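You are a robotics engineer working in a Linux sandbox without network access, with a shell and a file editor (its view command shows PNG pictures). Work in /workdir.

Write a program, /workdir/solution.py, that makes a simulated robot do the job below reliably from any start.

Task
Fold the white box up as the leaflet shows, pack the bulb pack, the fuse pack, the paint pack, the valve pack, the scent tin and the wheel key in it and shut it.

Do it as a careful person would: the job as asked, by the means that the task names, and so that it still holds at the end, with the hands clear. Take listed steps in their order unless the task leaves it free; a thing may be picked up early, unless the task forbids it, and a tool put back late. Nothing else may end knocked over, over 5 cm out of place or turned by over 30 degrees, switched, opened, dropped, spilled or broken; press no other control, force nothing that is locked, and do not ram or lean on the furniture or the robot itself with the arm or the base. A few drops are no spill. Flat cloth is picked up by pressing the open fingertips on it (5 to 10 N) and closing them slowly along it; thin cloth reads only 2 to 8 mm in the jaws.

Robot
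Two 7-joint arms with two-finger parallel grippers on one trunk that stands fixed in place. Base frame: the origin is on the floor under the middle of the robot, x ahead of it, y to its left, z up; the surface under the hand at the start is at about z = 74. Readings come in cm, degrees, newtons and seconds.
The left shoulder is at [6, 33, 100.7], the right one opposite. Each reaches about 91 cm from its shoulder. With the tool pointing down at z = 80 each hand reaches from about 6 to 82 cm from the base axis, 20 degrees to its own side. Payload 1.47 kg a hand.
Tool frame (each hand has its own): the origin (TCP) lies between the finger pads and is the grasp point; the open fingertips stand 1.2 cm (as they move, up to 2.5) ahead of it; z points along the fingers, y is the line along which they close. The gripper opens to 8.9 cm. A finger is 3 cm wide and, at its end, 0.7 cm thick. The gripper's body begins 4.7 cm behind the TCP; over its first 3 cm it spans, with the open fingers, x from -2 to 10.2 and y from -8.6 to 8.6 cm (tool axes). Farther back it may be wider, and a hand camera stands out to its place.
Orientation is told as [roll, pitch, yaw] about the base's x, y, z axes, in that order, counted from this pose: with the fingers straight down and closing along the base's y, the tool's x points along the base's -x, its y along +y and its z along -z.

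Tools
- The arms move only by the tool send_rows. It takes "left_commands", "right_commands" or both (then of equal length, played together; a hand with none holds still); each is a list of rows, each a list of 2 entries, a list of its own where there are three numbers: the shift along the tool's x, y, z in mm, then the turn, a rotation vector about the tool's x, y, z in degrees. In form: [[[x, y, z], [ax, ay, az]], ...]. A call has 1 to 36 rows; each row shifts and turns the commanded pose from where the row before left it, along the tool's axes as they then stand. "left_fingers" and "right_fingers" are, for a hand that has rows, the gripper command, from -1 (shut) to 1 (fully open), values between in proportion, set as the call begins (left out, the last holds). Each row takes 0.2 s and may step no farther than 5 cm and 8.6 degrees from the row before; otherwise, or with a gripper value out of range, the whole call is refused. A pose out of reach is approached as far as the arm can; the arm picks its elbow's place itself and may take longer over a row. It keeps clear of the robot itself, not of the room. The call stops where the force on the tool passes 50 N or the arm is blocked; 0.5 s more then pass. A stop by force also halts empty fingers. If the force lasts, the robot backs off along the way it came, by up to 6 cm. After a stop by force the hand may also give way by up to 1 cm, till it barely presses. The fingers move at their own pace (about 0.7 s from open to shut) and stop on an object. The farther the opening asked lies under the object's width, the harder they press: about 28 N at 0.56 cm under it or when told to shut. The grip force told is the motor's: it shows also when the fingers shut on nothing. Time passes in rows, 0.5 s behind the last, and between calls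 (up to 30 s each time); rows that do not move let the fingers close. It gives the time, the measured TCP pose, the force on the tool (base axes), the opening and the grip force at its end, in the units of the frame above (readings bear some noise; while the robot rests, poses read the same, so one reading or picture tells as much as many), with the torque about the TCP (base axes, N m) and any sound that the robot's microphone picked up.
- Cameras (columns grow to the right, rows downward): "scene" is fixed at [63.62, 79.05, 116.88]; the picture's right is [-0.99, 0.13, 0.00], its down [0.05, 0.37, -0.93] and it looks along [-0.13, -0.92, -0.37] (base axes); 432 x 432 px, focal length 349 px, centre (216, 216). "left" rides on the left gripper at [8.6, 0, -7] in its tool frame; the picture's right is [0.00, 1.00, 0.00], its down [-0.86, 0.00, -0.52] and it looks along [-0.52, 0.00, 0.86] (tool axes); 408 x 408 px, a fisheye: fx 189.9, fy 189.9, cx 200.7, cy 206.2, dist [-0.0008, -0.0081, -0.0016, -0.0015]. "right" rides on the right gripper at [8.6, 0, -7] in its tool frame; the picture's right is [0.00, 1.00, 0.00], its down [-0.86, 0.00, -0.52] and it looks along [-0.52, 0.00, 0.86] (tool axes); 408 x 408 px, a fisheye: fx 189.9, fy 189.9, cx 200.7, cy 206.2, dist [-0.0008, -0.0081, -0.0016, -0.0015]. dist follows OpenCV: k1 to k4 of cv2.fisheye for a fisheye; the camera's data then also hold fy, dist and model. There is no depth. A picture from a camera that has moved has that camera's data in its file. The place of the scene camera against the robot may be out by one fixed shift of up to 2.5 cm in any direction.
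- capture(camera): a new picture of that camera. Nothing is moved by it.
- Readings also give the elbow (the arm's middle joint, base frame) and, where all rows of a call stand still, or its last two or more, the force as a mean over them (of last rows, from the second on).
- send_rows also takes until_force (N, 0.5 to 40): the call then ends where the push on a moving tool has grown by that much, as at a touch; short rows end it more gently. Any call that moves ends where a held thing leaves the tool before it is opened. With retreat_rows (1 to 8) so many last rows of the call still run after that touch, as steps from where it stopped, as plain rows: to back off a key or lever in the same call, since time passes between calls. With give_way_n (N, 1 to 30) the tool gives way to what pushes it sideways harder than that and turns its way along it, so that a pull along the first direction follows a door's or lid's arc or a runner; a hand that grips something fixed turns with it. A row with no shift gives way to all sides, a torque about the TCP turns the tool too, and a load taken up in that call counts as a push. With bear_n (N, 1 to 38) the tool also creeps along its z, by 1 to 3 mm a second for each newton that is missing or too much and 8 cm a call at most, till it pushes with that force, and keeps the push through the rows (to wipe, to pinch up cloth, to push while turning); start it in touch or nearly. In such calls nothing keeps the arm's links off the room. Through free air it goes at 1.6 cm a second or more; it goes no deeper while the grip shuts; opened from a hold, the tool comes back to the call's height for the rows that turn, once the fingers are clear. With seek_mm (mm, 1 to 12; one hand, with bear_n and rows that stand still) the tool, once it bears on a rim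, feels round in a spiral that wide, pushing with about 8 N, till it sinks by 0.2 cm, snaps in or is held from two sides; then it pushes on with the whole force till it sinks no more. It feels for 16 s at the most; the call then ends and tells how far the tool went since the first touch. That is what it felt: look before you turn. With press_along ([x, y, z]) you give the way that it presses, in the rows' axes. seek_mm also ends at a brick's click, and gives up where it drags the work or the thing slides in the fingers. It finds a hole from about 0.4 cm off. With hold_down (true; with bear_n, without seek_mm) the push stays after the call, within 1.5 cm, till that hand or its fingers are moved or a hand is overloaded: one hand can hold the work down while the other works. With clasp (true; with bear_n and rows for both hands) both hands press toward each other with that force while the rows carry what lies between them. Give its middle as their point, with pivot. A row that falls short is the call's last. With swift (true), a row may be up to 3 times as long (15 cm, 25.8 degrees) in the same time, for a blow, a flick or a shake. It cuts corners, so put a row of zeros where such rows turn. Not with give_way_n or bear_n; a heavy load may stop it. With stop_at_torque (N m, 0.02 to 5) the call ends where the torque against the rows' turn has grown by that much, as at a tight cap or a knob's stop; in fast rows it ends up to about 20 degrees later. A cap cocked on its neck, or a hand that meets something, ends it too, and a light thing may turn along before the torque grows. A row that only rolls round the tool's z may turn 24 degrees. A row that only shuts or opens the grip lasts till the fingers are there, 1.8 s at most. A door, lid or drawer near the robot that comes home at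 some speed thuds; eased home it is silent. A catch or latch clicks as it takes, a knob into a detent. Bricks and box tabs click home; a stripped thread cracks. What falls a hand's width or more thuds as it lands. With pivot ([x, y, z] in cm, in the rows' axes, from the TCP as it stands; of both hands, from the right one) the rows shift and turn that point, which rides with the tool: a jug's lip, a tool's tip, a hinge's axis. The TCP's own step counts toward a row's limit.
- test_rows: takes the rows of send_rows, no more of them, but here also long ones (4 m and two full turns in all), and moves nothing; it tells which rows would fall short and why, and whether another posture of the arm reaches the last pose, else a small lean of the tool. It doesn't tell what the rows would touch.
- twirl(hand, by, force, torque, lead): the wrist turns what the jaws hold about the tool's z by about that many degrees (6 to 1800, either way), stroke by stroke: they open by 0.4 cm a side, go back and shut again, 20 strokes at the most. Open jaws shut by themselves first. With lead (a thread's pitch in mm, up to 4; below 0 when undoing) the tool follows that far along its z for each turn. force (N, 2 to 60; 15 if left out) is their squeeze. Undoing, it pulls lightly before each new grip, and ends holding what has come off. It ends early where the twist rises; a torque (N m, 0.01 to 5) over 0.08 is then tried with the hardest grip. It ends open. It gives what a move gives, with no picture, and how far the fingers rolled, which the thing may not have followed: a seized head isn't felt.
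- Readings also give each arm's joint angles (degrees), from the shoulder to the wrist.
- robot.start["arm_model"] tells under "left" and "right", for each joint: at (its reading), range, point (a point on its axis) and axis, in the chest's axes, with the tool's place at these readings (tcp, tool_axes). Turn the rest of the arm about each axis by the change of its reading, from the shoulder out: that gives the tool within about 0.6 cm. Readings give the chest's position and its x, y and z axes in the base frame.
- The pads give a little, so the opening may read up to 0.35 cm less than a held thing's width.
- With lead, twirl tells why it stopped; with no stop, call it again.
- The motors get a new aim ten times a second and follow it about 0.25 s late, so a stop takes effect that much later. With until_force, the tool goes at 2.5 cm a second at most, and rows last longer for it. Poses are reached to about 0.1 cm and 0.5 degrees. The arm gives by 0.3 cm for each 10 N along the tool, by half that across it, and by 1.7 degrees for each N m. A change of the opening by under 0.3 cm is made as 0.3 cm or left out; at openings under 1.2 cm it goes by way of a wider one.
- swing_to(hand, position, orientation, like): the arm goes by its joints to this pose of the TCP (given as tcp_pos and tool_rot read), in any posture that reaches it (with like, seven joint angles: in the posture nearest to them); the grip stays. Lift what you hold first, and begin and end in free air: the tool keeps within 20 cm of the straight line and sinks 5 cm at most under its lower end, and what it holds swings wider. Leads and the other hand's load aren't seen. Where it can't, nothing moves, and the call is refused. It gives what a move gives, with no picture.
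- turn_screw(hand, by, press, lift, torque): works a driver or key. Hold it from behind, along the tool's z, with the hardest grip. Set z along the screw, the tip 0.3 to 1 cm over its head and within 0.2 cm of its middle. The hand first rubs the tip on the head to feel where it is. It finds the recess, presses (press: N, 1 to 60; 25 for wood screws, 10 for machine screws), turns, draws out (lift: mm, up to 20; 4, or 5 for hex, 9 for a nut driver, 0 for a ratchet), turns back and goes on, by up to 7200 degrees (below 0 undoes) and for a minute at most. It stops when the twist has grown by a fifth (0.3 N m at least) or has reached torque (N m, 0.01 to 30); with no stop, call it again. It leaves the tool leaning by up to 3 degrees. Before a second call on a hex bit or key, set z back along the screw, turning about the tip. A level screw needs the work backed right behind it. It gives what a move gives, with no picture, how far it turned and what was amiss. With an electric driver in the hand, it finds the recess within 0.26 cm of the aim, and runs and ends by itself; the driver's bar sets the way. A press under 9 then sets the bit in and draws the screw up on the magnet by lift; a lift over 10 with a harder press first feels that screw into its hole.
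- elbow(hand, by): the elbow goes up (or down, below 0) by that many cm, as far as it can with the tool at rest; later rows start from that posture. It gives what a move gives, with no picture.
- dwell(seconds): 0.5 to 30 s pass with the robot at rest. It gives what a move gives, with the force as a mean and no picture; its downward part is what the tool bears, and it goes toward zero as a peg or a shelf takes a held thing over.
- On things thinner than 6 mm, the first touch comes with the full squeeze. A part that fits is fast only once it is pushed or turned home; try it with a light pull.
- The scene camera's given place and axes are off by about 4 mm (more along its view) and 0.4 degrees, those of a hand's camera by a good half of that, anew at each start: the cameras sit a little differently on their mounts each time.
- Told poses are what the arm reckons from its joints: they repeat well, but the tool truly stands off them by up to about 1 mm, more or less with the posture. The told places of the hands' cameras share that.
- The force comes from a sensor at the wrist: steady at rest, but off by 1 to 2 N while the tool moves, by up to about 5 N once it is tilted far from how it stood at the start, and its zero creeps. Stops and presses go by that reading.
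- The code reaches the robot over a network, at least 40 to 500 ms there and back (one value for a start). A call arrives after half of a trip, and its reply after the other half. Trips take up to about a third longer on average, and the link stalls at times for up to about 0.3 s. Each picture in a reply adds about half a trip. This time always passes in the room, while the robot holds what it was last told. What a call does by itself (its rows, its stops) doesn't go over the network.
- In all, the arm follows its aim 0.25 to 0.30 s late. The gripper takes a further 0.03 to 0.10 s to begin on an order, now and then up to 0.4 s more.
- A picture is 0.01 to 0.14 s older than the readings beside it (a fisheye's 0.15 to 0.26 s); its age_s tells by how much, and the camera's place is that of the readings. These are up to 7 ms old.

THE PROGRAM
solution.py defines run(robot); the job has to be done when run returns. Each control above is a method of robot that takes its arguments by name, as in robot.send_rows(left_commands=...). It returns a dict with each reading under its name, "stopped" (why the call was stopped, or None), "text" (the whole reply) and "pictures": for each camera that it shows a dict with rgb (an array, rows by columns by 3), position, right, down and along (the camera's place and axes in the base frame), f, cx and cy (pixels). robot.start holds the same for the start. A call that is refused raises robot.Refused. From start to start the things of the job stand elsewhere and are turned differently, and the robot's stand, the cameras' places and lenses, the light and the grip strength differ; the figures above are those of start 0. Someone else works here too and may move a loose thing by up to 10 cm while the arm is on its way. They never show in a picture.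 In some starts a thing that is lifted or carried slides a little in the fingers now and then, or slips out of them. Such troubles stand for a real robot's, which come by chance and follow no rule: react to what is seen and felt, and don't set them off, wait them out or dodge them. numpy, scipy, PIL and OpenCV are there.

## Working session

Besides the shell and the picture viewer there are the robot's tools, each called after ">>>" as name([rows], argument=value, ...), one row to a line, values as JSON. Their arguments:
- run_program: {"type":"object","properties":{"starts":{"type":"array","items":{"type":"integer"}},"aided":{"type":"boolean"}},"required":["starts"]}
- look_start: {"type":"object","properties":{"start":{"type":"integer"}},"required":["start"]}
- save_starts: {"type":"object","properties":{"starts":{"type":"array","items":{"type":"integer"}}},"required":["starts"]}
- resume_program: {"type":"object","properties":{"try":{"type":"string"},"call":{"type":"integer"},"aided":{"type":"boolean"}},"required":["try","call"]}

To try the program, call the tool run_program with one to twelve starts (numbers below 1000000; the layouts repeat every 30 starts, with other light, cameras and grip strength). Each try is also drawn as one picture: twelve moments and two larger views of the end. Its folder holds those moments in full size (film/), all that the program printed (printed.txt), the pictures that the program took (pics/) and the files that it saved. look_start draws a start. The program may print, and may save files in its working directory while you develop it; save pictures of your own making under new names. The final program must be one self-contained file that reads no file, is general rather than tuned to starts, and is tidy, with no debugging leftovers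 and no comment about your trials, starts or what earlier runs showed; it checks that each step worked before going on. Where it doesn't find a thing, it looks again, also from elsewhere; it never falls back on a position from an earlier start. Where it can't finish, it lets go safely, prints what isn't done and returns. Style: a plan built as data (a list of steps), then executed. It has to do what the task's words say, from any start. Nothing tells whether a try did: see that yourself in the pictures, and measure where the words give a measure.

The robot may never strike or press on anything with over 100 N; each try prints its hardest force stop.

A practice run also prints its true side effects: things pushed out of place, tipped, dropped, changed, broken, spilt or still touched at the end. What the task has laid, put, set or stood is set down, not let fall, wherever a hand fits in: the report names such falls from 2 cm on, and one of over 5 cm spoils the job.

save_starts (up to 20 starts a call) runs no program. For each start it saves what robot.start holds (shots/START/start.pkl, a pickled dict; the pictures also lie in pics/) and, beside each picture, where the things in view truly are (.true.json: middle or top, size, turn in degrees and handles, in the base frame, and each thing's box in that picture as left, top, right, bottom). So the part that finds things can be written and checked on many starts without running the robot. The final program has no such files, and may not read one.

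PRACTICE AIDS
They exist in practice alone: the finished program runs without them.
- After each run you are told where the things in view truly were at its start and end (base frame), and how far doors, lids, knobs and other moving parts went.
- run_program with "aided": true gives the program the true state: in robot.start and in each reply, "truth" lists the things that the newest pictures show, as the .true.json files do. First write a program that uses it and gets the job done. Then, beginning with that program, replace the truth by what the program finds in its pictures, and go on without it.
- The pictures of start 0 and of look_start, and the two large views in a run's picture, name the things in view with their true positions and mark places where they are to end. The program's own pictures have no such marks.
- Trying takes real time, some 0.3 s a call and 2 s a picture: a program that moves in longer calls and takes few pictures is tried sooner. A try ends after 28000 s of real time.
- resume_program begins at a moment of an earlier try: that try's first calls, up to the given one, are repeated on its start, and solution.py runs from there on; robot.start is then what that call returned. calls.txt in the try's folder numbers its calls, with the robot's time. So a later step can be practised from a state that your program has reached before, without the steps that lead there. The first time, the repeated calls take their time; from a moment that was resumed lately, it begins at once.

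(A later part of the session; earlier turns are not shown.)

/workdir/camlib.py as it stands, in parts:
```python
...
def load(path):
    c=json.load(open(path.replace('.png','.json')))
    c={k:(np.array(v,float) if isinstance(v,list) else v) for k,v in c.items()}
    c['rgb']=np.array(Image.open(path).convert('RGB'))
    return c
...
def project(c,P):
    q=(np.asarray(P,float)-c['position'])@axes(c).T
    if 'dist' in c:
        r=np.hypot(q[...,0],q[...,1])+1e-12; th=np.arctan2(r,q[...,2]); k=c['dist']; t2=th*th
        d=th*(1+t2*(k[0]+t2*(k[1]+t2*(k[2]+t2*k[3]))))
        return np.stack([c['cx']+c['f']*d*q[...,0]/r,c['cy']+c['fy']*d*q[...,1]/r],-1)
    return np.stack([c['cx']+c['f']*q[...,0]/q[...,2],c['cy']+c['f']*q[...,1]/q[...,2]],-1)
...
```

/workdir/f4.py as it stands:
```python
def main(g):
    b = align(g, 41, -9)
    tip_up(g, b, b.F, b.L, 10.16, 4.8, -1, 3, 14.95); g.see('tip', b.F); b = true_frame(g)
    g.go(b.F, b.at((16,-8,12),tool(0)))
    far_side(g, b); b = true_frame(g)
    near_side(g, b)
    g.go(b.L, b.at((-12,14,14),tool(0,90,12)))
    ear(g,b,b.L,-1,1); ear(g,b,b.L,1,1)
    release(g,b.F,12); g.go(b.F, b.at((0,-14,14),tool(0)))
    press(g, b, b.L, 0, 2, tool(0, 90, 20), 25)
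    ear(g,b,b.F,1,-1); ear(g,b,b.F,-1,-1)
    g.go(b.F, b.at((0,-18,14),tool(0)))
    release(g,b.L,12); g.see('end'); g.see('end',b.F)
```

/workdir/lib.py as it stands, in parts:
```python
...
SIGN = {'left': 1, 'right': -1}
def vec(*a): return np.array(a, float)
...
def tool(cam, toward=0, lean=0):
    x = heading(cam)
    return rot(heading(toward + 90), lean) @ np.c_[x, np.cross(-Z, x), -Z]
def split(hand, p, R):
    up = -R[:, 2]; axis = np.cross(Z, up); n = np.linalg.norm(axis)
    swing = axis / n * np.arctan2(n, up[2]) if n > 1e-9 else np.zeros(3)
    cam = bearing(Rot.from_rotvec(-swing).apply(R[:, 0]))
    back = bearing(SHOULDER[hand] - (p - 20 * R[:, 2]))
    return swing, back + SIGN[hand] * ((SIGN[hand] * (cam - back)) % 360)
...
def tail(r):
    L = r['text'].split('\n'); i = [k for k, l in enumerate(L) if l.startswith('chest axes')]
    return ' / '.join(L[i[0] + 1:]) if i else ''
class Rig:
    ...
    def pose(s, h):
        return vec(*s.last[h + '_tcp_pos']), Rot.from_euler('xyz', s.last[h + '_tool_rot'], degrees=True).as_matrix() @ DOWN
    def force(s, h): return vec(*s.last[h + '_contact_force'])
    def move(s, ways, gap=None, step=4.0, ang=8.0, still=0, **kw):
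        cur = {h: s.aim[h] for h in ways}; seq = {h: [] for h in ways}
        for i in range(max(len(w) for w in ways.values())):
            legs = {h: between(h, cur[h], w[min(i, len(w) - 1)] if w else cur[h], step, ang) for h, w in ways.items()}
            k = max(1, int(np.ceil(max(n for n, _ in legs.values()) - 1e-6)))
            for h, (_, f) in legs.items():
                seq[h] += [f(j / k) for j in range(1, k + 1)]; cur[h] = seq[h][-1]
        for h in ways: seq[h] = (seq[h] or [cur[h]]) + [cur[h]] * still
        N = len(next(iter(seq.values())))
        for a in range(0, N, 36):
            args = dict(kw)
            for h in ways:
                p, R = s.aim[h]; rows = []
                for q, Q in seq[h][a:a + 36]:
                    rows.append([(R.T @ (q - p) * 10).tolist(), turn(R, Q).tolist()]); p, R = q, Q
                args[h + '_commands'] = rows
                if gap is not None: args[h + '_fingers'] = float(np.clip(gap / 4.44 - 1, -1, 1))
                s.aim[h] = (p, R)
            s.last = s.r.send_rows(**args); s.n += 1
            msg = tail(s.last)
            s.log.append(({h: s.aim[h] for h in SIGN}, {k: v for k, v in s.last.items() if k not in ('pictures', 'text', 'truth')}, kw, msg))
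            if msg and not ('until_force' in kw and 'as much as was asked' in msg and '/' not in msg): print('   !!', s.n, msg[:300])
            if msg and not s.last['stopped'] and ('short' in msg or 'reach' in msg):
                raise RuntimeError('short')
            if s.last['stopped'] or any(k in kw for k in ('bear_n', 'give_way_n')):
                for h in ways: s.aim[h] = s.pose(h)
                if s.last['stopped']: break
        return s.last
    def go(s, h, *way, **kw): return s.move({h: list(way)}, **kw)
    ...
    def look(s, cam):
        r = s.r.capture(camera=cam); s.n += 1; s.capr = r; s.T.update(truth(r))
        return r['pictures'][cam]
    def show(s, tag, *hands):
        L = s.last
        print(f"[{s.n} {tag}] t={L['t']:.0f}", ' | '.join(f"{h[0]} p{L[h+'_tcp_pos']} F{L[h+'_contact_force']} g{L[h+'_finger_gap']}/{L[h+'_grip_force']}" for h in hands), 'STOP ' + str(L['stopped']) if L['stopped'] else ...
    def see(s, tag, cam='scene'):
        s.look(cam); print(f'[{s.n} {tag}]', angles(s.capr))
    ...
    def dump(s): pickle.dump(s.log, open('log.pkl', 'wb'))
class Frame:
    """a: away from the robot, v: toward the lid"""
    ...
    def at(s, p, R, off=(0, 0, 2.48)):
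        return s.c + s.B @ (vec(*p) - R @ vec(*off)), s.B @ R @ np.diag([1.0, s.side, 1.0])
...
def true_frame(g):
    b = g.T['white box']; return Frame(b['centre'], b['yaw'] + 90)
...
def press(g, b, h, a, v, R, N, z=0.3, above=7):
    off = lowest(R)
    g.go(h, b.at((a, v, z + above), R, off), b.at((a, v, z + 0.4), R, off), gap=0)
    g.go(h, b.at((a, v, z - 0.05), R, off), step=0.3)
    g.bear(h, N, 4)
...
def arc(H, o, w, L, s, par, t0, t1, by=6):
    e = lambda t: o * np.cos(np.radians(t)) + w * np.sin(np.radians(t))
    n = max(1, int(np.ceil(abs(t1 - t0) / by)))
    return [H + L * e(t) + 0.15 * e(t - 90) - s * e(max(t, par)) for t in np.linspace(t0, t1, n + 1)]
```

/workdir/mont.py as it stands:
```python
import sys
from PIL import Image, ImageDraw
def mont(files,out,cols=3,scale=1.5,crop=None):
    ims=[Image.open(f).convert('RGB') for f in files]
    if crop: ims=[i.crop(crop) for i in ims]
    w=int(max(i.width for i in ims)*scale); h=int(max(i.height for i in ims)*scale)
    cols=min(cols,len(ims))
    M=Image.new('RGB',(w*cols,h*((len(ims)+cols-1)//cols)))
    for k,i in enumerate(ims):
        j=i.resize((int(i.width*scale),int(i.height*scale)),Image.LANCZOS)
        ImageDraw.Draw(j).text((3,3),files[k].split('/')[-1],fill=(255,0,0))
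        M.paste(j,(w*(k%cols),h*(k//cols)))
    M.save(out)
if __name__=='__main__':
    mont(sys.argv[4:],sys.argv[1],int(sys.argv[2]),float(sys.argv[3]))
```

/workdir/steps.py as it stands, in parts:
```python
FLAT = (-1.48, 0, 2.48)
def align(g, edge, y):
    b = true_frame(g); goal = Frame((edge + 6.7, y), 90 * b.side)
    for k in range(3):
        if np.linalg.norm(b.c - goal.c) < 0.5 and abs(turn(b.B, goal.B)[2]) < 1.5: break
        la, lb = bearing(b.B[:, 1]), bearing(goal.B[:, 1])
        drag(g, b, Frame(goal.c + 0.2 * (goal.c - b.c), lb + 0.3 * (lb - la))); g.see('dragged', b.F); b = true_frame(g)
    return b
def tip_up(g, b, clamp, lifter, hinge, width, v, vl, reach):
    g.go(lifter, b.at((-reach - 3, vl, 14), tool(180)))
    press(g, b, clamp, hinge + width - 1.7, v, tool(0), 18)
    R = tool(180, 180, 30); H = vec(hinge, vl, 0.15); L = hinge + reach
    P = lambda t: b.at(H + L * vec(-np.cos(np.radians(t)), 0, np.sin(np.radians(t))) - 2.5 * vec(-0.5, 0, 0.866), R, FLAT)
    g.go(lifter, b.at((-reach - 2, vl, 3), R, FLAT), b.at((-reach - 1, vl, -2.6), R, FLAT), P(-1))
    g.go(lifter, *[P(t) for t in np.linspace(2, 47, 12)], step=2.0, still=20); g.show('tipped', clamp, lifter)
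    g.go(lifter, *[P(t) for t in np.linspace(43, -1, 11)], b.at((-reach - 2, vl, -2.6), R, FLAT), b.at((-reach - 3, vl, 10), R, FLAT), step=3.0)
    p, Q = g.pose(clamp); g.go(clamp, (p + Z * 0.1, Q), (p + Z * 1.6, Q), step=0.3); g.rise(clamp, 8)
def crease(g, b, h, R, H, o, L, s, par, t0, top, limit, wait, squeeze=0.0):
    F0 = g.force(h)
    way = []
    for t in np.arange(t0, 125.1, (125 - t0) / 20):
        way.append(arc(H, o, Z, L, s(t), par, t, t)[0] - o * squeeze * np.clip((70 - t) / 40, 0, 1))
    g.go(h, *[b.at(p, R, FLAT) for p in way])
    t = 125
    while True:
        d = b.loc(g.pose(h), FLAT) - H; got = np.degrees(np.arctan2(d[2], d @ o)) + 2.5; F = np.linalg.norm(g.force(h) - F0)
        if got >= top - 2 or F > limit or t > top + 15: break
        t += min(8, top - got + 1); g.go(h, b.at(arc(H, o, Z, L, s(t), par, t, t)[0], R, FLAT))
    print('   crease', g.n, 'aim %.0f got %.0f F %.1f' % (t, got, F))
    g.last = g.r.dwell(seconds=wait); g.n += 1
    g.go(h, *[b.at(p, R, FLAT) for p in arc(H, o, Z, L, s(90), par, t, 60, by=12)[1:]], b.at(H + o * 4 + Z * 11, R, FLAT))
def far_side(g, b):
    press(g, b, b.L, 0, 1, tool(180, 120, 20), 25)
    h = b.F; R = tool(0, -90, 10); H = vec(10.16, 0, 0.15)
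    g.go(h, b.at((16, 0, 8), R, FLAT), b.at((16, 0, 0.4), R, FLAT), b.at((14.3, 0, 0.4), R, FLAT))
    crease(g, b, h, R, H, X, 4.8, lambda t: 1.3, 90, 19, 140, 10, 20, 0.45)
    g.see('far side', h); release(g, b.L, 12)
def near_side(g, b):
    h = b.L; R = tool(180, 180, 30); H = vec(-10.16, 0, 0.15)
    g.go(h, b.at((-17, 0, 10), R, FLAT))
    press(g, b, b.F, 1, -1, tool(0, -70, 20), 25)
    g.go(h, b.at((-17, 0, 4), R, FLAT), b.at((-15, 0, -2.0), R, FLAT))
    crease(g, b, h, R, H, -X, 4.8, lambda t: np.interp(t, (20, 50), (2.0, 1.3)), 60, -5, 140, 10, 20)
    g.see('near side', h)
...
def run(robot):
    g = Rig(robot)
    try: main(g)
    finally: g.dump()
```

```bash
cd /workdir; grep -v "!! [0-9]* stops so far" runs/017_start28/printed.txt | head -22 | cut -c1-330
```

```text
[10 drag] t=14 r p[57.88, -18.34, 76.66] F[-0.7, -1.1, 10.2] g0.0/14.2 | l p[55.52, 8.51, 76.71] F[0.6, 0.1, 8.5] g0.0/14.2 
[11 dragged] t=18 r p[45.79, -14.45, 76.68] F[3.2, -1.1, 9.0] g0.0/14.1 | l p[46.45, 12.68, 76.7] F[2.8, -1.2, 6.6] g0.0/13.5 
[13 dragged] box[48.1, -8.8, 74.2] y2.0 t0 IW=0 WT=0 FW=0 LFE=0 LW=0 FL=0 LID=0 BW=-0
[22 drag] t=30 r p[48.3, -14.84, 76.67] F[0.7, -0.7, 7.5] g0.0/14.2 | l p[47.36, 12.21, 76.68] F[-0.6, 0.4, 10.4] g0.0/14.2 
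[23 dragged] t=31 r p[47.68, -15.04, 76.68] F[3.4, 0.2, 6.2] g0.0/14.1 | l p[47.58, 12.04, 76.69] F[-3.9, 1.7, 10.9] g0.0/14.2 
[25 dragged] box[47.9, -8.9, 74.2] y1.0 t0 IW=-0 WT=0 FW=0 LW=0 RW=0 FL=0 LID=0 BW=-0
[32 tipped] t=53 r p[61.18, -9.67, 76.65] F[-0.7, -2.0, 17.7] g0.0/13.9 | l p[39.59, -6.04, 91.81] F[-2.0, -0.5, -0.9] g0.0/13.9 
[36 tip] box[48.0, -8.9, 74.2] y1.0 t0 FW=1 LFE=0 LBE=0 LW=0 RFE=0 RBE=0 LS=1 RS=18
   crease 46 aim 140 got 141 F 0.0
[49 far side] box[56.2, -7.6, 74.3] y7.0 t0 FW=1 LFE=0 LBE=0 LW=0 RFE=0 LS=-2 RS=18 BW=0
   crease 59 aim 140 got 141 F 7.4
[62 near side] box[56.2, -7.6, 74.1] y7.0 t0 IW=-0 WT=-0 FW=1 LFE=0 RFE=0 LS=0 RS=18 BW=0
[66 ear] t=164 l p[48.49, -2.01, 78.41] F[-0.4, 0.2, 0.1] g0.0/16.1 
[67 ear] box[56.2, -7.6, 74.1] y7.0 t0 IW=-0 WT=-0 FW=1 LFE=0 LBE=0 LS=0 RS=18 BW=0
[69 ear free] box[56.2, -7.6, 74.1] y7.0 t0 IW=-0 WT=-0 FW=1 LBE=0 LW=0 LS=0 RS=18 BW=0
[72 ear] t=179 l p[62.33, -0.27, 78.44] F[-0.3, 0.2, 0.0] g0.0/16.5 
[73 ear] box[56.2, -7.6, 74.1] y7.0 t0 IW=-0 WT=-0 FW=1 RBE=0 RW=1 LS=0 RS=18 BW=0
[75 ear free] box[56.2, -7.6, 74.1] y7.0 t0 IW=-0 WT=-0 FW=1 LFE=0 RBE=0 LS=0 RS=18 BW=0
[84 ear] t=202 r p[63.84, -13.12, 78.47] F[0.2, -0.2, 0.1] g0.0/16.3 
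[85 ear] box[56.1, -7.6, 74.1] y7.0 t0 IW=-0 WT=-0 FW=1 RFE=0 RBE=0 LS=0 RS=18 BW=0
[87 ear free] box[56.1, -7.6, 74.1] y7.0 t0 WT=-0 FW=1 LBE=0 RFE=0 RBE=0 LS=0 RS=18 BW=0
[90 ear] t=217 r p[50.07, -14.84, 78.53] F[0.3, -0.1, 0.0] g0.0/16.5 
```

View /workdir/runs/017_start28/film.png

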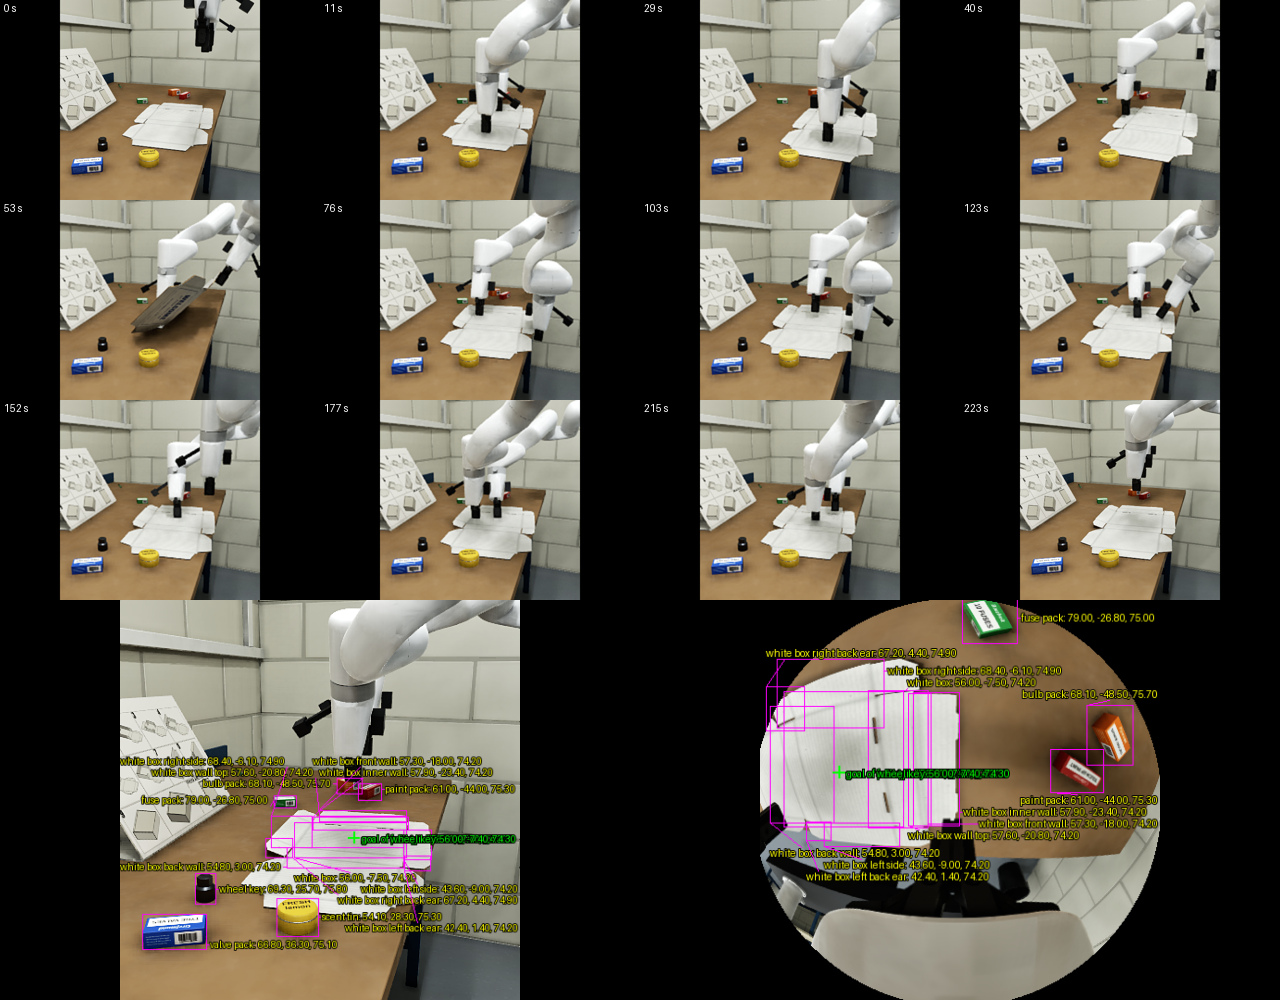

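```bash
cd /workdir && python3 - <<'E'
import pickle,numpy as np
np.set_printoptions(precision=1,suppress=True,linewidth=200)
L=pickle.load(open('runs/017_start28/log.pkl','rb'))
for aim,r,kw,msg in L:
    if 52<r['t']<85: print(r['t'],aim['left'][0],r['left_tcp_pos'],r['left_contact_force'],r['left_joint angles'],r['stopped'],msg[:400])
print(r.keys())
E
```

```text
52.9 [39.6 -6.  91.8] [39.59, -6.04, 91.81] [-2.0, -0.5, -0.9] [58.1, 3.5, -1.6, 127.4, -41.1, 39.7, -92.5] None 
56.2 [27.4 -6.3 85.4] [28.94, -6.2, 72.88] [0.1, -0.1, 0.0] [70.1, 23.7, -4.1, 133.8, -69.6, 27.7, -48.2] None 
58.9 [27.4 -6.3 85.4] [28.96, -6.21, 72.88] [0.2, -0.1, 0.0] [70.0, 23.7, -4.1, 133.8, -69.5, 27.7, -48.3] None 
59.9 [27.4 -6.3 85.4] [28.96, -6.21, 72.87] [0.3, -0.2, -0.1] [70.0, 23.7, -4.1, 133.8, -69.5, 27.7, -48.3] None 
61.1 [27.4 -6.3 85.4] [28.96, -6.21, 72.88] [0.4, -0.2, 0.1] [70.0, 23.7, -4.1, 133.8, -69.5, 27.7, -48.3] None 
62.9 [49.  -7.6 77.4] [39.46, -7.39, 70.97] [-0.9, 0.2, -0.2] [39.9, 33.4, 5.6, 125.0, -55.9, 7.0, -82.3] stopped in row 6 (left hand): the force on the tool passed its limit at 50 N (the readings are from after the stop); the commanded pose is now the measured one stops so far: 1, the hardest at 50 N / stopped in row 6 (left hand): the force on the tool passed its limit at 50 N (the readings are from after the stop); the commanded pose is now the measured one
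70.8 [48.5 -7.6 76.7] [39.45, -6.72, 71.87] [-0.8, -0.5, -0.1] [11.7, 37.4, 32.2, 124.8, -37.9, 15.3, -110.5] stopped in row 36 (left hand): the arm was blocked (hand on something outside); the commanded pose is now the measured one stops so far: 2, the hardest at 50 N / stopped in row 36 (left hand): the arm was blocked (hand on something outside); the commanded pose is now the measured one
72.1 [39.1 -6.4 70.6] [39.23, -6.25, 70.59] [0.6, -0.3, 1.2] [13.5, 38.4, 29.6, 125.2, -39.7, 13.2, -109.1] None stops so far: 2, the hardest at 50 N
73.3 [38.8 -6.  69.4] [39.25, -6.25, 70.44] [1.3, 1.2, 18.9] [15.4, 38.0, 27.9, 125.0, -40.8, 13.0, -107.5] None stops so far: 2, the hardest at 50 N
74.2 [38.8 -5.9 69.1] [39.27, -6.24, 70.4] [0.6, 0.6, 22.5] [16.0, 37.9, 27.4, 125.0, -41.1, 13.0, -107.2] None stops so far: 2, the hardest at 50 N
76.0 [38.8 -5.9 69.1] [39.26, -6.24, 70.39] [0.1, 0.7, 22.7] [16.1, 37.9, 27.3, 125.0, -41.1, 13.0, -107.1] None stops so far: 2, the hardest at 50 N
80.9 [38.8 -5.9 69.1] [39.26, -6.23, 70.38] [0.2, 0.4, 22.1] [16.1, 37.9, 27.4, 125.0, -41.1, 13.0, -107.1] None stops so far: 2, the hardest at 50 N
81.8 [38.8 -5.9 69.1] [39.26, -6.23, 70.38] [0.4, 0.4, 22.6] [16.1, 37.9, 27.3, 125.0, -41.1, 13.0, -107.1] None stops so far: 2, the hardest at 50 N
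82.7 [38.8 -5.9 69.1] [39.26, -6.24, 70.38] [0.1, 0.6, 22.6] [16.1, 37.9, 27.3, 125.0, -41.1, 13.0, -107.1] None stops so far: 2, the hardest at 50 N
dict_keys(['stopped', 't', 'left_tcp_pos', 'left_tool_rot', 'left_contact_force', 'left_torque', 'left_finger_gap', 'left_grip_force', 'left_joint angles', 'left_elbow', 'right_tcp_pos', 'right_tool_rot', 'right_contact_force', 'right_torque', 'right_finger_gap', 'right_grip_force', 'right_joint angles', 'right_elbow', "left joints allow a turn about the tool's z of", 'chest position', 'chest axes', 'stops so far'])
```

```bash
cd /workdir && cat > f5.py <<'E'
def main(g):
    b = Frame((47.9,-8.9),91); lifter='left'
    R = tool(180, 180, 30); H = vec(10.16, 3, 0.15); L = 25.11; reach=14.95; vl=3
    P = lambda t: b.at(H + L * vec(-np.cos(np.radians(t)), 0, np.sin(np.radians(t))) - 2.5 * vec(-0.5, 0, 0.866), R, FLAT)
    g.go(lifter, *[P(t) for t in np.linspace(43, -1, 11)], b.at((-reach - 2, vl, -2.6), R, FLAT), b.at((-reach - 3, vl, 10), R, FLAT), step=3.0)
    print(g.last['text']); g.look('scene')
    g.aim[lifter]=g.pose(lifter)
    r=g.r.test_rows(left_commands=[[(g.pose(lifter)[1].T@vec(-2,0,25)).tolist(),[0,0,0]]]*5); print({k:v for k,v in r.items() if k!='pictures'})
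E
cat lib.py steps.py f5.py > solution.py
```

```text
(no output)
```

>>> resume_program(try="017_start28", call=32, aided=true)

```text
start 28: the program ran to its end; ended at 56 s after 3 calls; force stops 0; side effects: ws kit right side is still touched; picture: runs/018_start28/film.png
truly, at the start (base frame, cm): white box middle [57.4, -12.4, 74.1], turned 5.0 degrees; bulb pack middle [68.1, -48.5, 75.7], turned -125.0 degrees; white box inside top [57.4, -12.2, 74.3], turned 5.0 degrees; fuse pack middle [79.0, -26.8, 75.0], turned -150.0 degrees; paint pack middle [61.0, -44.0, 75.3], turned 77.0 degrees; valve pack middle [66.8, 36.3, 75.1], turned 30.0 degrees; scent tin middle [54.1, 28.3, 75.3], turned -149.0 degrees; wheel key middle [69.3, 25.7, 75.8], turned 4.0 degrees; white box left front ear middle [45.8, -24.2, 74.1], turned to -0.0 degrees (shut 90.0, open 0.0); white box front wall middle [58.3, -23.0, 74.1], turned to -0.0 degrees (shut 90.0, open 0.0); white box left side middle [44.8, -13.5, 74.1], turned to 0.0 degrees (shut 90.0, open 0.0); white box wall top middle [58.5, -25.7, 74.1], turned to -0.0 degrees (shut 90.0, open 0.0); white box inner wall middle [58.8, -28.4, 74.1], turned to -0.0 degrees (shut 90.0, open 0.0); white box left lid wing middle [44.0, 7.4, 74.1], turned to 0.0 degrees (shut 90.0, open 0.0); white box lid flap middle [54.7, 17.7, 74.1], turned to 0.0 degrees (shut 90.0, open 0.0); white box lid middle [55.5, 8.1, 74.1], turned to 0.0 degrees (shut 90.0, open 0.0)
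truly, at the end (base frame, cm): white box middle [48.0, -8.9, 76.0], turned 0.0 degrees; bulb pack middle [68.1, -48.5, 75.7], turned -125.0 degrees; white box inside top [48.1, -8.7, 76.1], turned 0.0 degrees; fuse pack middle [79.0, -26.8, 75.0], turned -150.0 degrees; paint pack middle [61.0, -44.0, 75.3], turned 77.0 degrees; valve pack middle [66.8, 36.3, 75.1], turned 30.0 degrees; scent tin middle [54.1, 28.3, 75.3], turned -149.0 degrees; wheel key middle [69.3, 25.7, 75.8], turned 4.0 degrees; white box right side middle [60.4, -8.8, 74.1], turned to 10.3 degrees (shut 90.0, open 0.0); white box left side middle [35.7, -8.9, 78.3], turned to 1.4 degrees (shut 90.0, open 0.0); white box right front ear middle [60.5, -19.5, 74.2], turned to 0.2 degrees (shut 90.0, open 0.0); white box right back ear middle [60.4, 1.7, 74.2], turned to 0.1 degrees (shut 90.0, open 0.0); white box left back ear middle [35.6, 1.6, 78.3], turned to 0.0 degrees (shut 90.0, open 0.0); white box left front ear middle [35.8, -19.7, 78.3], turned to 0.0 degrees (shut 90.0, open 0.0); white box front wall middle [48.1, -19.4, 76.1], turned to 2.2 degrees (shut 90.0, open 0.0); white box back wall middle [48.0, 1.7, 76.0], turned to 1.9 degrees (shut 90.0, open 0.0)
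truly, parts that move: white box left front ear turns from 90 (shut) to 0 (open) degrees: -0 at the start, -0 to -0 on the way, 0 at the end; white box front wall turns from 90 (shut) to 0 (open) degrees: -0 at the start, -0 to 2.2 on the way, 2.2 at the end; white box left side turns from 90 (shut) to 0 (open) degrees: 0 at the start, 0 to 5.7 on the way, 1.4 at the end; white box wall top turns from 90 (shut) to 0 (open) degrees: -0 at the start, -0 to -0 on the way, 0 at the end; white box inner wall turns from 90 (shut) to 0 (open) degrees: -0 at the start, -0 to -0 on the way, -0 at the end; white box left lid wing turns from 90 (shut) to 0 (open) degrees: 0 at the start, 0 to 0.1 on the way, 0.1 at the end; white box lid flap turns from 90 (shut) to 0 (open) degrees: 0 at the start, 0 to 0 on the way, 0 at the end; white box lid turns from 90 (shut) to 0 (open) degrees: 0 at the start, 0 to 0 on the way, 0 at the end
yaw': 0.0, 'tilt': 10, 'foot_top_z': [74.0, 77.9]}, {'name': 'bulb pack', 'centre': [68.1, -48.5, 75.7], 'size': [6.2, 3.8, 3.4], 'yaw': -125.0, 'tilt': 0, 'foot_top_z': [74.0, 77.4]}, {'name': 'white box inside', 'top': [48.1, -8.7, 76.1], 'size': [17.6, 12.6], 'yaw': 0.0}, {'name': 'fuse pack', 'centre': [79.0, -26.8, 75.0], 'size': [5.2, 4.0, 2.0], 'yaw': -150.0, 'tilt': 0, 'foot_top_z': [74.0, 76.0]}, {'name': 'paint pack', 'centre': [61.0, -44.0, 75.3], 'size': [8.4, 2.7, 2.7], 'yaw': 77.0, 'tilt': 0, 'foot_top_z': [74.0, 76.7]}, {'name': 'valve pack', 'centre': [66.8, 36.3, 75.1], 'size': [7.0, 3.6, 2.2], 'yaw': 30.0, 'tilt': 0, 'foot_top_z': [74.0, 76.2]}, {'name': 'scent tin', 'centre': [54.1, 28.3, 75.3], 'size': [5.2, 5.2, 2.7], 'yaw': -149.0, 'tilt': 0, 'foot_top_z': [74.0, 76.7]}, {'name': 'wheel key', 'centre': [69.3, 25.7, 75.8], 'size':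 [2.8, 2.8, 3.6], 'yaw': 4.0, 'tilt': 0, 'foot_top_z': [74.0, 77.6]}, {'name': 'white box right side', 'centre': [60.4, -8.8, 74.1], 'moves': 'turns', 'axis': [0.01, -1.0, 0.0], 'pivot': [58.0, -8.8, 74.1], 'now': 10.3, 'shut_open': [90.0, 0.0]}, {'name': 'white box left side', 'centre': [35.7, -8.9, 78.3], 'moves': 'turns', 'axis': [-0.01, 1.0, 0.0], 'pivot': [38.1, -8.9, 77.8], 'now': 1.4, 'shut_open': [90.0, 0.0]}, {'name': 'white box right front ear', 'centre': [60.5, -19.5, 74.2], 'handles': [[60.1, -21.8, 74.2]], 'moves': 'turns', 'axis': [-1.0, -0.01, 0.0], 'pivot': [60.5, -16.6, 74.1], 'now': 0.2, 'shut_open': [90.0, 0.0]}, {'name': 'white box right back ear', 'centre': [60.4, 1.7, 74.2], 'handles': [[59.9, 3.8, 74.2]], 'moves': 'turns', 'axis': [1.0, 0.01, 0.0], 'pivot': [60.5, -1.0, 74.1], 'now': 0.1, 'shut_open': [90.0, 0.0]}, {'name': 'white box left back ear', 'centre': [35.6, 1.6, 78.3], 'handles': [[36.6, 3.6, 78.1]], 'moves': 'turns', 'axis': [0.98, 0.01, -0.2], 'pivot': [35.6, -1.1, 78.3], 'now': 0.0, 'shut_open': [90.0, 0.0]}, {'name': 'white box left front ear', 'centre': [35.8, -19.7, 78.3], 'handles': [[36.7, -22.0, 78.1]], 'moves': 'turns', 'axis': [-0.98, -0.01, 0.2], 'pivot': [35.7, -16.8, 78.3], 'now': 0.0, 'shut_open': [90.0, 0.0]}, {'name': 'white box front wall', 'centre': [48.1, -19.4, 76.1], 'moves': 'turns', 'axis': [-0.98, -0.01, 0.18], 'pivot': [48.1, -17.0, 76.0], 'now': 2.2, 'shut_open': [90.0, 0.0]}, {'name': 'white box back wall', 'centre': [48.0, 1.7, 76.0], 'moves': 'turns', 'axis': [0.98, 0.01, -0.18], 'pivot': [48.0, -0.7, 76.0], 'now': 1.9, 'shut_open': [90.0, 0.0]}]}
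```

```bash
cd /workdir && grep -v "^left_\|^right_" runs/018_start28/printed.txt | cut -c1-700 | head -12; python3 - <<'E'
import pickle
L=pickle.load(open('/workdir/runs/018_start28/log.pkl','rb'))
print(L[0][1].keys())
E
```

```text
t: 56.1
left hand out of reach, approached as far as the arm can: row 13 (row 13: the arm would meet the robot's body; short by 0.6 cm and 0.0 degrees)
left joints allow a turn about the tool's z of: [0.0, -290.0]
chest position: [-0.02, -0.01, 100.71]
chest axes: [[1.0, 0.0, 0.0004], [0.0, 1.0, 0.0], [-0.0004, 0.0, 1.0]]
{'stopped': None, 'text': 'every row is in reach', 'every row is in reach': '', 'truth': [{'name': 'white box', 'centre': [48.0, -8.9, 76.0], 'size': [20.3, 16.3, 0.3], 'yaw': 0.0, 'tilt': 10, 'foot_top_z': [74.0, 77.9]}, {'name': 'bulb pack', 'centre': [68.1, -48.5, 75.7], 'size': [6.2, 3.8, 3.4], 'yaw': -125.0, 'tilt': 0, 'foot_top_z': [74.0, 77.4]}, {'name': 'white box inside', 'top': [48.1, -8.7, 76.1], 'size': [17.6, 12.6], 'yaw': 0.0}, {'name': 'fuse pack', 'centre': [79.0, -26.8, 75.0], 'size': [5.2, 4.0, 2.0], 'yaw': -150.0, 'tilt': 0, 'foot_top_z': [74.0, 76.0]}, {'name': 'paint pack', 'centre': [61.0, -44.0, 75.3], 'size': [8.4, 2.7, 2.7], 'yaw': 77.0, 'tilt': 0, 'foot_top_z': [74.
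dict_keys(['stopped', 't', 'left_tcp_pos', 'left_tool_rot', 'left_contact_force', 'left_torque', 'left_finger_gap', 'left_grip_force', 'left_joint angles', 'left_elbow', 'left hand out of reach, approached as far as the arm can', 'right_tcp_pos', 'right_tool_rot', 'right_contact_force', 'right_torque', 'right_finger_gap', 'right_grip_force', 'right_joint angles', 'right_elbow', "left joints allow a turn about the tool's z of", 'chest position', 'chest axes'])
```

```bash
cd /workdir && python3 - <<'E'
import json,numpy as np
from camlib import *
best=[]
for i in range(30):
    c=load(f'shots/{i}/pics/000_scene.png'); uv=project(c,np.array([0,0,90.])); best.append((np.abs(uv-216).max(),i))
best.sort(); print(best[:6])
from mont import mont
mont([f'shots/{i}/pics/000_scene.png' for _,i in best[:2]]+['runs/017_start28/pics/'+sorted(f for f in __import__('os').listdir('runs/017_start28/pics') if f.endswith('right.png'))[-1]],'tmp/a.png',3,1.3)
E
```

```text
[(np.float64(172.05763461952085), 6), (np.float64(201.55777627079516), 0), (np.float64(224.46717059412907), 27), (np.float64(237.15238520772925), 16), (np.float64(254.89396567994072), 14), (np.float64(256.06257121180033), 25)]
```

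View /workdir/tmp/a.png

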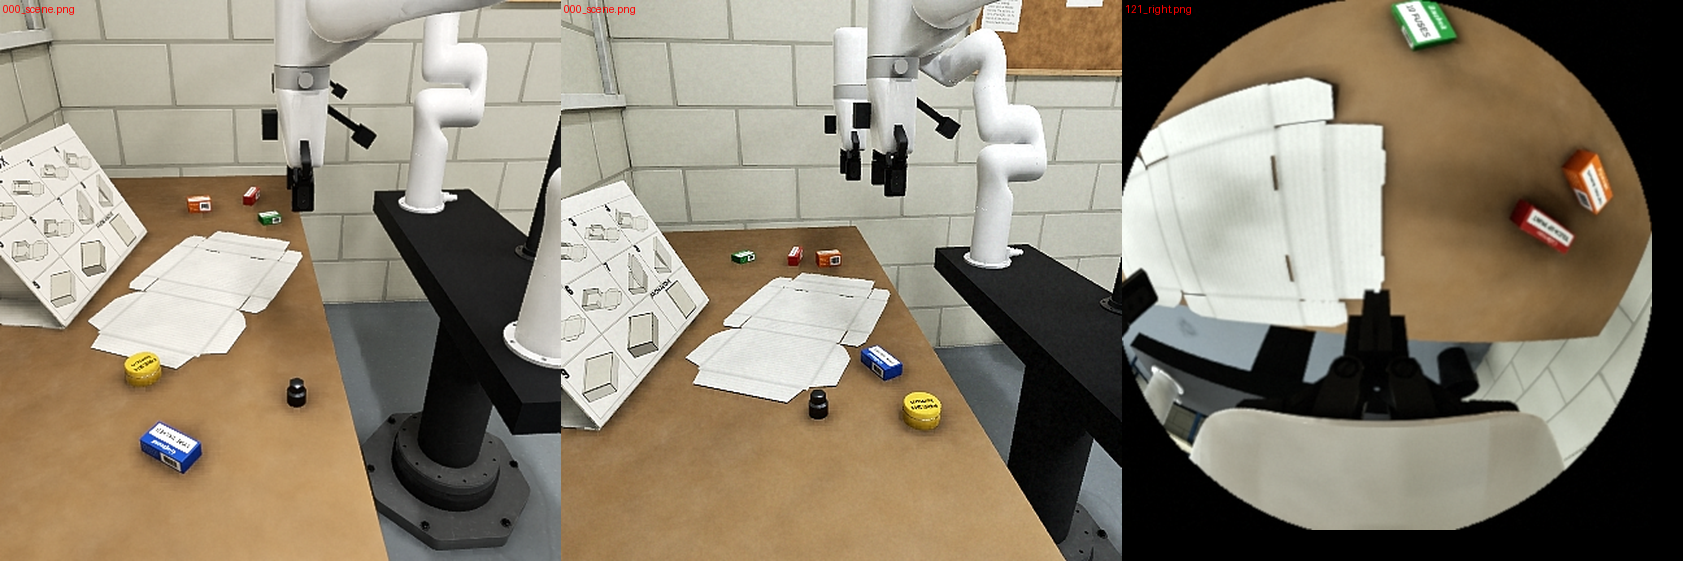

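```bash
cd /workdir && python3 - <<'E'
s=open('lib.py').read()
old=s[s.index("            msg = tail(s.last)"):s.index("            if s.last['stopped'] or any(")]
new='''            msg = ' / '.join(l for l in s.last['text'].split('\\n') if not l.startswith(('t:', 'left_', 'right_', 'chest', 'stops so far', 'left joints allow', 'right joints allow')))
            s.log.append(({h: s.aim[h] for h in SIGN}, {k: v for k, v in s.last.items() if k not in ('pictures', 'text', 'truth')}, kw, msg))
            if msg and not ('until_force' in kw and 'as much as was asked' in msg and '/' not in msg): print('   !!', s.n, msg[:300])
            if 'out of reach' in msg or (s.last['stopped'] and 'until_force' not in kw and 'left the tool' not in msg):
                s.show('fail', *ways); raise RuntimeError('short')
'''
s=s.replace(old,new); open('lib.py','w').write(s)
s=open('steps.py').read()
s=s.replace("FLAT = (-1.48, 0, 2.48)","FLAT = (-1.48, 0, 2.48); FORE = (1.48, 0, 2.48)")
a=s.index('def tip_up'); b=s.index('def crease')
t=s[a:b].replace('FLAT','FORE').replace('tool(180, 180, 30)','tool(0, 180, 30)').replace('tool(180)','tool(0)')
s=s[:a]+t+s[b:]
s=s.replace("def crease(g, b, h, R, H, o, L, s, par, t0, top, limit, wait, squeeze=0.0):\n    F0 = g.force(h)","def crease(g, b, h, R, H, o, L, s, par, t0, top, limit, wait, squeeze=0.0):\n    F0 = g.force(h); FLAT = (-1.48 * o[0], 0, 2.48)")
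a=s.index('def near_side'); b=s.index('def ear')
t=s[a:b].replace('FLAT','FORE').replace('tool(180, 180, 30)','tool(0, 180, 30)').replace('vec(-10.16, 0, 0.15)','vec(-10.16, 2, 0.15)').replace('(-17, 0,','(-17, 2,').replace('(-15, 0,','(-15, 2,').replace('b.F, 1, -1,','b.F, 2, -1,')
s=s[:a]+t+s[b:]
s=s.replace("press(g, b, b.L, 0, 1, tool(180, 120, 20), 25)","press(g, b, b.L, -1, 1, tool(60, 120, 20), 25)")
s=s.replace("    try: main(g)\n    finally: g.dump()","    try: main(g)\n    except RuntimeError as e: print('ERR', e); g.see('err')\n    finally: g.dump()")
open('steps.py','w').write(s)
s=open('f4.py').read().replace("b = align(g, 41, -9)","b = true_frame(g)"); open('f4.py','w').write(s)
E
cat lib.py steps.py f4.py > solution.py
```

```text
(no output)
```

>>> resume_program(try="017_start28", call=25, aided=true)

```text
start 28: the program ran to its end; ended at 222 s after 75 calls; force stops 0; side effects: none; picture: runs/019_start28/film.png
truly, at the start (base frame, cm): white box middle [57.4, -12.4, 74.1], turned 5.0 degrees; bulb pack middle [68.1, -48.5, 75.7], turned -125.0 degrees; white box inside top [57.4, -12.2, 74.3], turned 5.0 degrees; fuse pack middle [79.0, -26.8, 75.0], turned -150.0 degrees; paint pack middle [61.0, -44.0, 75.3], turned 77.0 degrees; valve pack middle [66.8, 36.3, 75.1], turned 30.0 degrees; scent tin middle [54.1, 28.3, 75.3], turned -149.0 degrees; wheel key middle [69.3, 25.7, 75.8], turned 4.0 degrees; white box left front ear middle [45.8, -24.2, 74.1], turned to -0.0 degrees (shut 90.0, open 0.0); white box front wall middle [58.3, -23.0, 74.1], turned to -0.0 degrees (shut 90.0, open 0.0); white box left side middle [44.8, -13.5, 74.1], turned to 0.0 degrees (shut 90.0, open 0.0); white box wall top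 middle [58.5, -25.7, 74.1], turned to -0.0 degrees (shut 90.0, open 0.0); white box inner wall middle [58.8, -28.4, 74.1], turned to -0.0 degrees (shut 90.0, open 0.0); white box left lid wing middle [44.0, 7.4, 74.1], turned to 0.0 degrees (shut 90.0, open 0.0); white box lid flap middle [54.7, 17.7, 74.1], turned to 0.0 degrees (shut 90.0, open 0.0); white box lid middle [55.5, 8.1, 74.1], turned to 0.0 degrees (shut 90.0, open 0.0)
truly, at the end (base frame, cm): white box middle [47.9, -8.8, 74.2], turned 0.0 degrees; bulb pack middle [68.1, -48.5, 75.7], turned -125.0 degrees; white box inside top [47.9, -8.6, 74.3], turned 0.0 degrees; fuse pack middle [79.0, -26.8, 75.0], turned -150.0 degrees; paint pack middle [61.0, -44.0, 75.3], turned 77.0 degrees; valve pack middle [66.8, 36.3, 75.1], turned 30.0 degrees; scent tin middle [54.1, 28.3, 75.3], turned -149.0 degrees; wheel key middle [69.3, 25.7, 75.8], turned 4.0 degrees; white box right back ear middle [55.9, -0.6, 77.0], turned to 83.1 degrees (shut 90.0, open 0.0); white box left back ear middle [39.8, -0.7, 77.0], turned to 83.7 degrees (shut 90.0, open 0.0); white box right side middle [58.5, -8.7, 76.5], turned to 78.1 degrees (shut 90.0, open 0.0); white box left side middle [37.2, -8.8, 76.5], turned to 78.2 degrees (shut 90.0, open 0.0); white box inner wall middle [48.0, -24.8, 74.2], turned to -0.0 degrees (shut 90.0, open 0.0); white box back wall middle [47.8, 1.8, 74.1], turned to -0.0 degrees (shut 90.0, open 0.0); white box wall top middle [48.0, -22.1, 74.2], turned to -0.0 degrees (shut 90.0, open 0.0); white box right front ear middle [55.7, -17.0, 77.1], turned to 82.3 degrees (shut 90.0, open 0.0)
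truly, parts that move: white box left front ear turns from 90 (shut) to 0 (open) degrees: -0 at the start, -7.9 to 142.2 on the way, 82.8 at the end; white box front wall turns from 90 (shut) to 0 (open) degrees: -0 at the start, -0 to 2 on the way, 0.1 at the end; white box left side turns from 90 (shut) to 0 (open) degrees: 0 at the start, 0 to 138.3 on the way, 78.2 at the end; white box wall top turns from 90 (shut) to 0 (open) degrees: -0 at the start, -0 to -0 on the way, -0 at the end; white box inner wall turns from 90 (shut) to 0 (open) degrees: -0 at the start, -0 to -0 on the way, -0 at the end; white box left lid wing turns from 90 (shut) to 0 (open) degrees: 0 at the start, 0 to 0.1 on the way, 0 at the end; white box lid flap turns from 90 (shut) to 0 (open) degrees: 0 at the start, 0 to 0 on the way, 0 at the end; white box lid turns from 90 (shut) to 0 (open) degrees: 0 at the start, 0 to 0 on the way, 0 at the end
[7 tipped] t=56 r p[61.26, -9.73, 76.67] F[1.1, -1.3, 16.6] g0.0/14.3 | l p[39.62, -6.07, 91.8] F[-1.7, -0.6, -1.0] g0.0/14.4 
[11 tip] box[48.0, -8.9, 74.2] y0.0 t0 FW=1 LFE=0 LBE=0 RFE=0 RBE=0 LS=1 RS=18 BW=-0
   crease 23 aim 150 got 139 F 6.1
[26 far side] box[47.9, -8.9, 74.1] y0.0 t0 WT=-0 FW=0 LFE=0 LBE=0 RBE=-1 LS=1 RS=82 BW=0
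   crease 37 aim 145 got 139 F 8.5
[40 near side] box[47.9, -8.8, 74.1] y0.0 t0 WT=-0 FW=0 LFE=-1 LBE=-1 RFE=-1 LS=82 RS=82 BW=0
[44 ear] t=163 l p[40.97, -2.51, 78.51] F[0.4, 0.1, 0.4] g0.0/16.5 
[45 ear] box[47.9, -8.8, 74.1] y0.0 t0 IW=-0 WT=-0 FW=0 LBE=143 RFE=-1 LS=79 RS=82 BW=0
[47 ear free] box[47.9, -8.8, 74.1] y0.0 t0 IW=-0 WT=-0 FW=0 LBE=84 RFE=-1 LS=78 RS=82 BW=0
[50 ear] t=178 l p[54.84, -2.42, 78.46] F[-0.8, 0.3, 0.3] g0.0/16.3 
[51 ear] box[48.0, -8.8, 74.1] y0.0 t0 WT=-0 FW=0 LBE=84 RFE=-1 RBE=142 LS=78 RS=78 BW=0
[53 ear free] box[48.0, -8.8, 74.1] y0.0 t0 WT=-0 FW=0 LBE=84 RFE=-1 RBE=83 LS=78 RS=77 BW=0
[62 ear] t=201 r p[54.84, -15.37, 78.45] F[-0.3, -0.5, 0.5] g0.0/16.0 
[63 ear] box[47.9, -8.8, 74.1] y0.0 t0 WT=-0 FW=0 LBE=84 RFE=141 RBE=83 LS=78 RS=80 BW=0
[65 ear free] box[47.9, -8.8, 74.1] y0.0 t0 WT=-0 FW=0 LBE=84 RFE=82 RBE=83 LS=78 RS=78 BW=0
[68 ear] t=216 r p[40.97, -15.33, 78.47] F[0.5, -0.4, 0.4] g0.0/16.3 
[69 ear] box[47.9, -8.8, 74.1] y0.0 t0 WT=-0 FW=0 LFE=142 LBE=84 RBE=83 LS=79 RS=78 BW=0
[71 ear free] box[47.9, -8.8, 74.1] y0.0 t0 FW=0 LFE=83 LBE=84 RFE=82 RBE=83 LS=78 RS=78 BW=0
[74 end] box[47.9, -8.8, 74.2] y0.0 t0 IW=-0 WT=-0 LBE=84 RFE=82 RBE=83 LS=78 RS=78 BW=-0
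[75 end] box[47.9, -8.8, 74.2] y0.0 t0 IW=-0 WT=-0 LBE=84 RFE=82 RBE=83 LS=78 RS=78 BW=-0
```

```bash
cd /workdir; tail -3 runs/019_start28/calls.txt; head -2 runs/019_start28/calls.txt; cat >> steps.py <<'E'
def front_lift(g, b, top=200):
    h = b.F; R = tool(0, -90, 35); off = (0, -0.52, 2.48)
    H = lambda a: vec(a, -8.16, 0.15)
    g.go(h, b.at((-9.4, -21, 8), R, off), b.at((-9.4, -20, -1.6), R, off), gap=0)
    way = []
    for t in np.arange(-3, 88, 6.0):
        a = np.interp(t, (15, 60), (-9.4, -2))
        way.append(arc(H(a), -Y, Z, 10.0, 1.8, 55, t, t)[0])
    g.go(h, *[b.at(p, R, off) for p in way], step=1.5); g.show('front up', h); g.see('front up', b.L)
    C = vec(-2, -7.9, 4.96); last = 90
    for t in (120, 150, 180, top):
        g.go(h, *[b.at(p, R, off) for p in arc(C, -Y, Z, 4.6, np.interp(t, (90, 150), (1.0, 1.2)), 55, last, t, by=8)[1:]]); last = t
        g.show('roll %d' % t, h); g.see('roll', b.L)
E
cat > f6.py <<'E'
def main(g):
    b = true_frame(g)
    press(g, b, b.L, -1, 2, tool(-40, 90, 25), 25)
    front_lift(g,b); h=b.F; R = tool(0, -90, 35); off = (0, -0.52, 2.48); C = vec(-2, -7.9, 4.96)
    g.see('x','scene'); g.r.dwell(seconds=10); g.n+=1
    g.go(h, *[b.at(p, R, off) for p in arc(C, -Y, Z, 4.6, 1.2, 55, 200, 100, by=12)[1:]], b.at((-2,-16,8),R,off))
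    g.see('free',b.L); g.see('free',b.F)
E
cat lib.py steps.py f6.py > solution.py
```

```text
98 221.9 s send_rows
99 222.0 s capture
100 222.2 s capture
1 1.6 s send_rows
2 4.3 s send_rows
```

>>> resume_program(try="019_start28", call=100, aided=true)

```text
start 28: the program ran to its end; ended at 235 s after 6 calls; force stops 0; side effects: ws kit is still touched; picture: runs/020_start28/film.png
truly, at the start (base frame, cm): white box middle [57.4, -12.4, 74.1], turned 5.0 degrees; bulb pack middle [68.1, -48.5, 75.7], turned -125.0 degrees; white box inside top [57.4, -12.2, 74.3], turned 5.0 degrees; fuse pack middle [79.0, -26.8, 75.0], turned -150.0 degrees; paint pack middle [61.0, -44.0, 75.3], turned 77.0 degrees; valve pack middle [66.8, 36.3, 75.1], turned 30.0 degrees; scent tin middle [54.1, 28.3, 75.3], turned -149.0 degrees; wheel key middle [69.3, 25.7, 75.8], turned 4.0 degrees; white box left front ear middle [45.8, -24.2, 74.1], turned to -0.0 degrees (shut 90.0, open 0.0); white box front wall middle [58.3, -23.0, 74.1], turned to -0.0 degrees (shut 90.0, open 0.0); white box left side middle [44.8, -13.5, 74.1], turned to 0.0 degrees (shut 90.0, open 0.0); white box wall top middle [58.5, -25.7, 74.1], turned to -0.0 degrees (shut 90.0, open 0.0); white box inner wall middle [58.8, -28.4, 74.1], turned to -0.0 degrees (shut 90.0, open 0.0); white box left lid wing middle [44.0, 7.4, 74.1], turned to 0.0 degrees (shut 90.0, open 0.0); white box lid flap middle [54.7, 17.7, 74.1], turned to 0.0 degrees (shut 90.0, open 0.0); white box lid middle [55.5, 8.1, 74.1], turned to 0.0 degrees (shut 90.0, open 0.0)
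truly, at the end (base frame, cm): white box middle [47.9, -8.8, 74.1], turned 0.0 degrees; bulb pack middle [68.1, -48.5, 75.7], turned -125.0 degrees; white box inside top [47.9, -8.6, 74.3], turned 0.0 degrees; fuse pack middle [79.0, -26.8, 75.0], turned -150.0 degrees; paint pack middle [61.0, -44.0, 75.3], turned 77.0 degrees; valve pack middle [66.8, 36.3, 75.1], turned 30.0 degrees; scent tin middle [54.1, 28.3, 75.3], turned -149.0 degrees; wheel key middle [69.3, 25.7, 75.8], turned 4.0 degrees; white box back wall middle [47.8, 1.8, 74.1], turned to 0.0 degrees (shut 90.0, open 0.0); white box left back ear middle [39.8, -0.7, 77.0], turned to 83.6 degrees (shut 90.0, open 0.0); white box right back ear middle [55.9, -0.6, 77.0], turned to 83.1 degrees (shut 90.0, open 0.0); white box left side middle [37.3, -8.8, 76.5], turned to 78.2 degrees (shut 90.0, open 0.0); white box right side middle [58.5, -8.7, 76.5], turned to 78.1 degrees (shut 90.0, open 0.0); white box left front ear middle [40.1, -17.0, 77.1], turned to 82.7 degrees (shut 90.0, open 0.0); white box front wall middle [48.0, -19.4, 74.2], turned to 0.1 degrees (shut 90.0, open 0.0); white box right front ear middle [55.8, -17.0, 77.1], turned to 82.3 degrees (shut 90.0, open 0.0)
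truly, parts that move: white box left front ear turns from 90 (shut) to 0 (open) degrees: -0 at the start, -7.9 to 142.2 on the way, 82.7 at the end; white box front wall turns from 90 (shut) to 0 (open) degrees: -0 at the start, -0 to 2 on the way, 0.1 at the end; white box left side turns from 90 (shut) to 0 (open) degrees: 0 at the start, 0 to 138.3 on the way, 78.2 at the end; white box wall top turns from 90 (shut) to 0 (open) degrees: -0 at the start, -0 to -0 on the way, -0 at the end; white box inner wall turns from 90 (shut) to 0 (open) degrees: -0 at the start, -0 to -0 on the way, -0 at the end; white box left lid wing turns from 90 (shut) to 0 (open) degrees: 0 at the start, 0 to 0.1 on the way, 0 at the end; white box lid flap turns from 90 (shut) to 0 (open) degrees: 0 at the start, 0 to 0 on the way, 0 at the end; white box lid turns from 90 (shut) to 0 (open) degrees: 0 at the start, 0 to 0 on the way, 0 at the end
   !! 5 right hand out of reach, approached as far as the arm can: row 32 (row 32: joint 2, 7 at its end (1 is at the shoulder); short by 0.2 cm and 3.0 degrees)
[5 fail] t=235 r p[41.92, -29.77, 86.27] F[0.4, -0.2, 0.0] g0.0/16.1 
ERR short
[6 err] box[47.9, -8.8, 74.1] y0.0 t0 FW=0 LFE=83 LBE=84 RFE=82 RBE=83 LS=78 RS=78 BW=0
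```

```bash
cd /workdir && sed -i 's/back = bearing(SHOULDER\[hand\] - (p - 20 \* R\[:, 2\]))/back = bearing(p - 20 * R[:, 2] - SHOULDER[hand]) + 180/' lib.py && cat lib.py steps.py f6.py > solution.py
```

```text
(no output)
```

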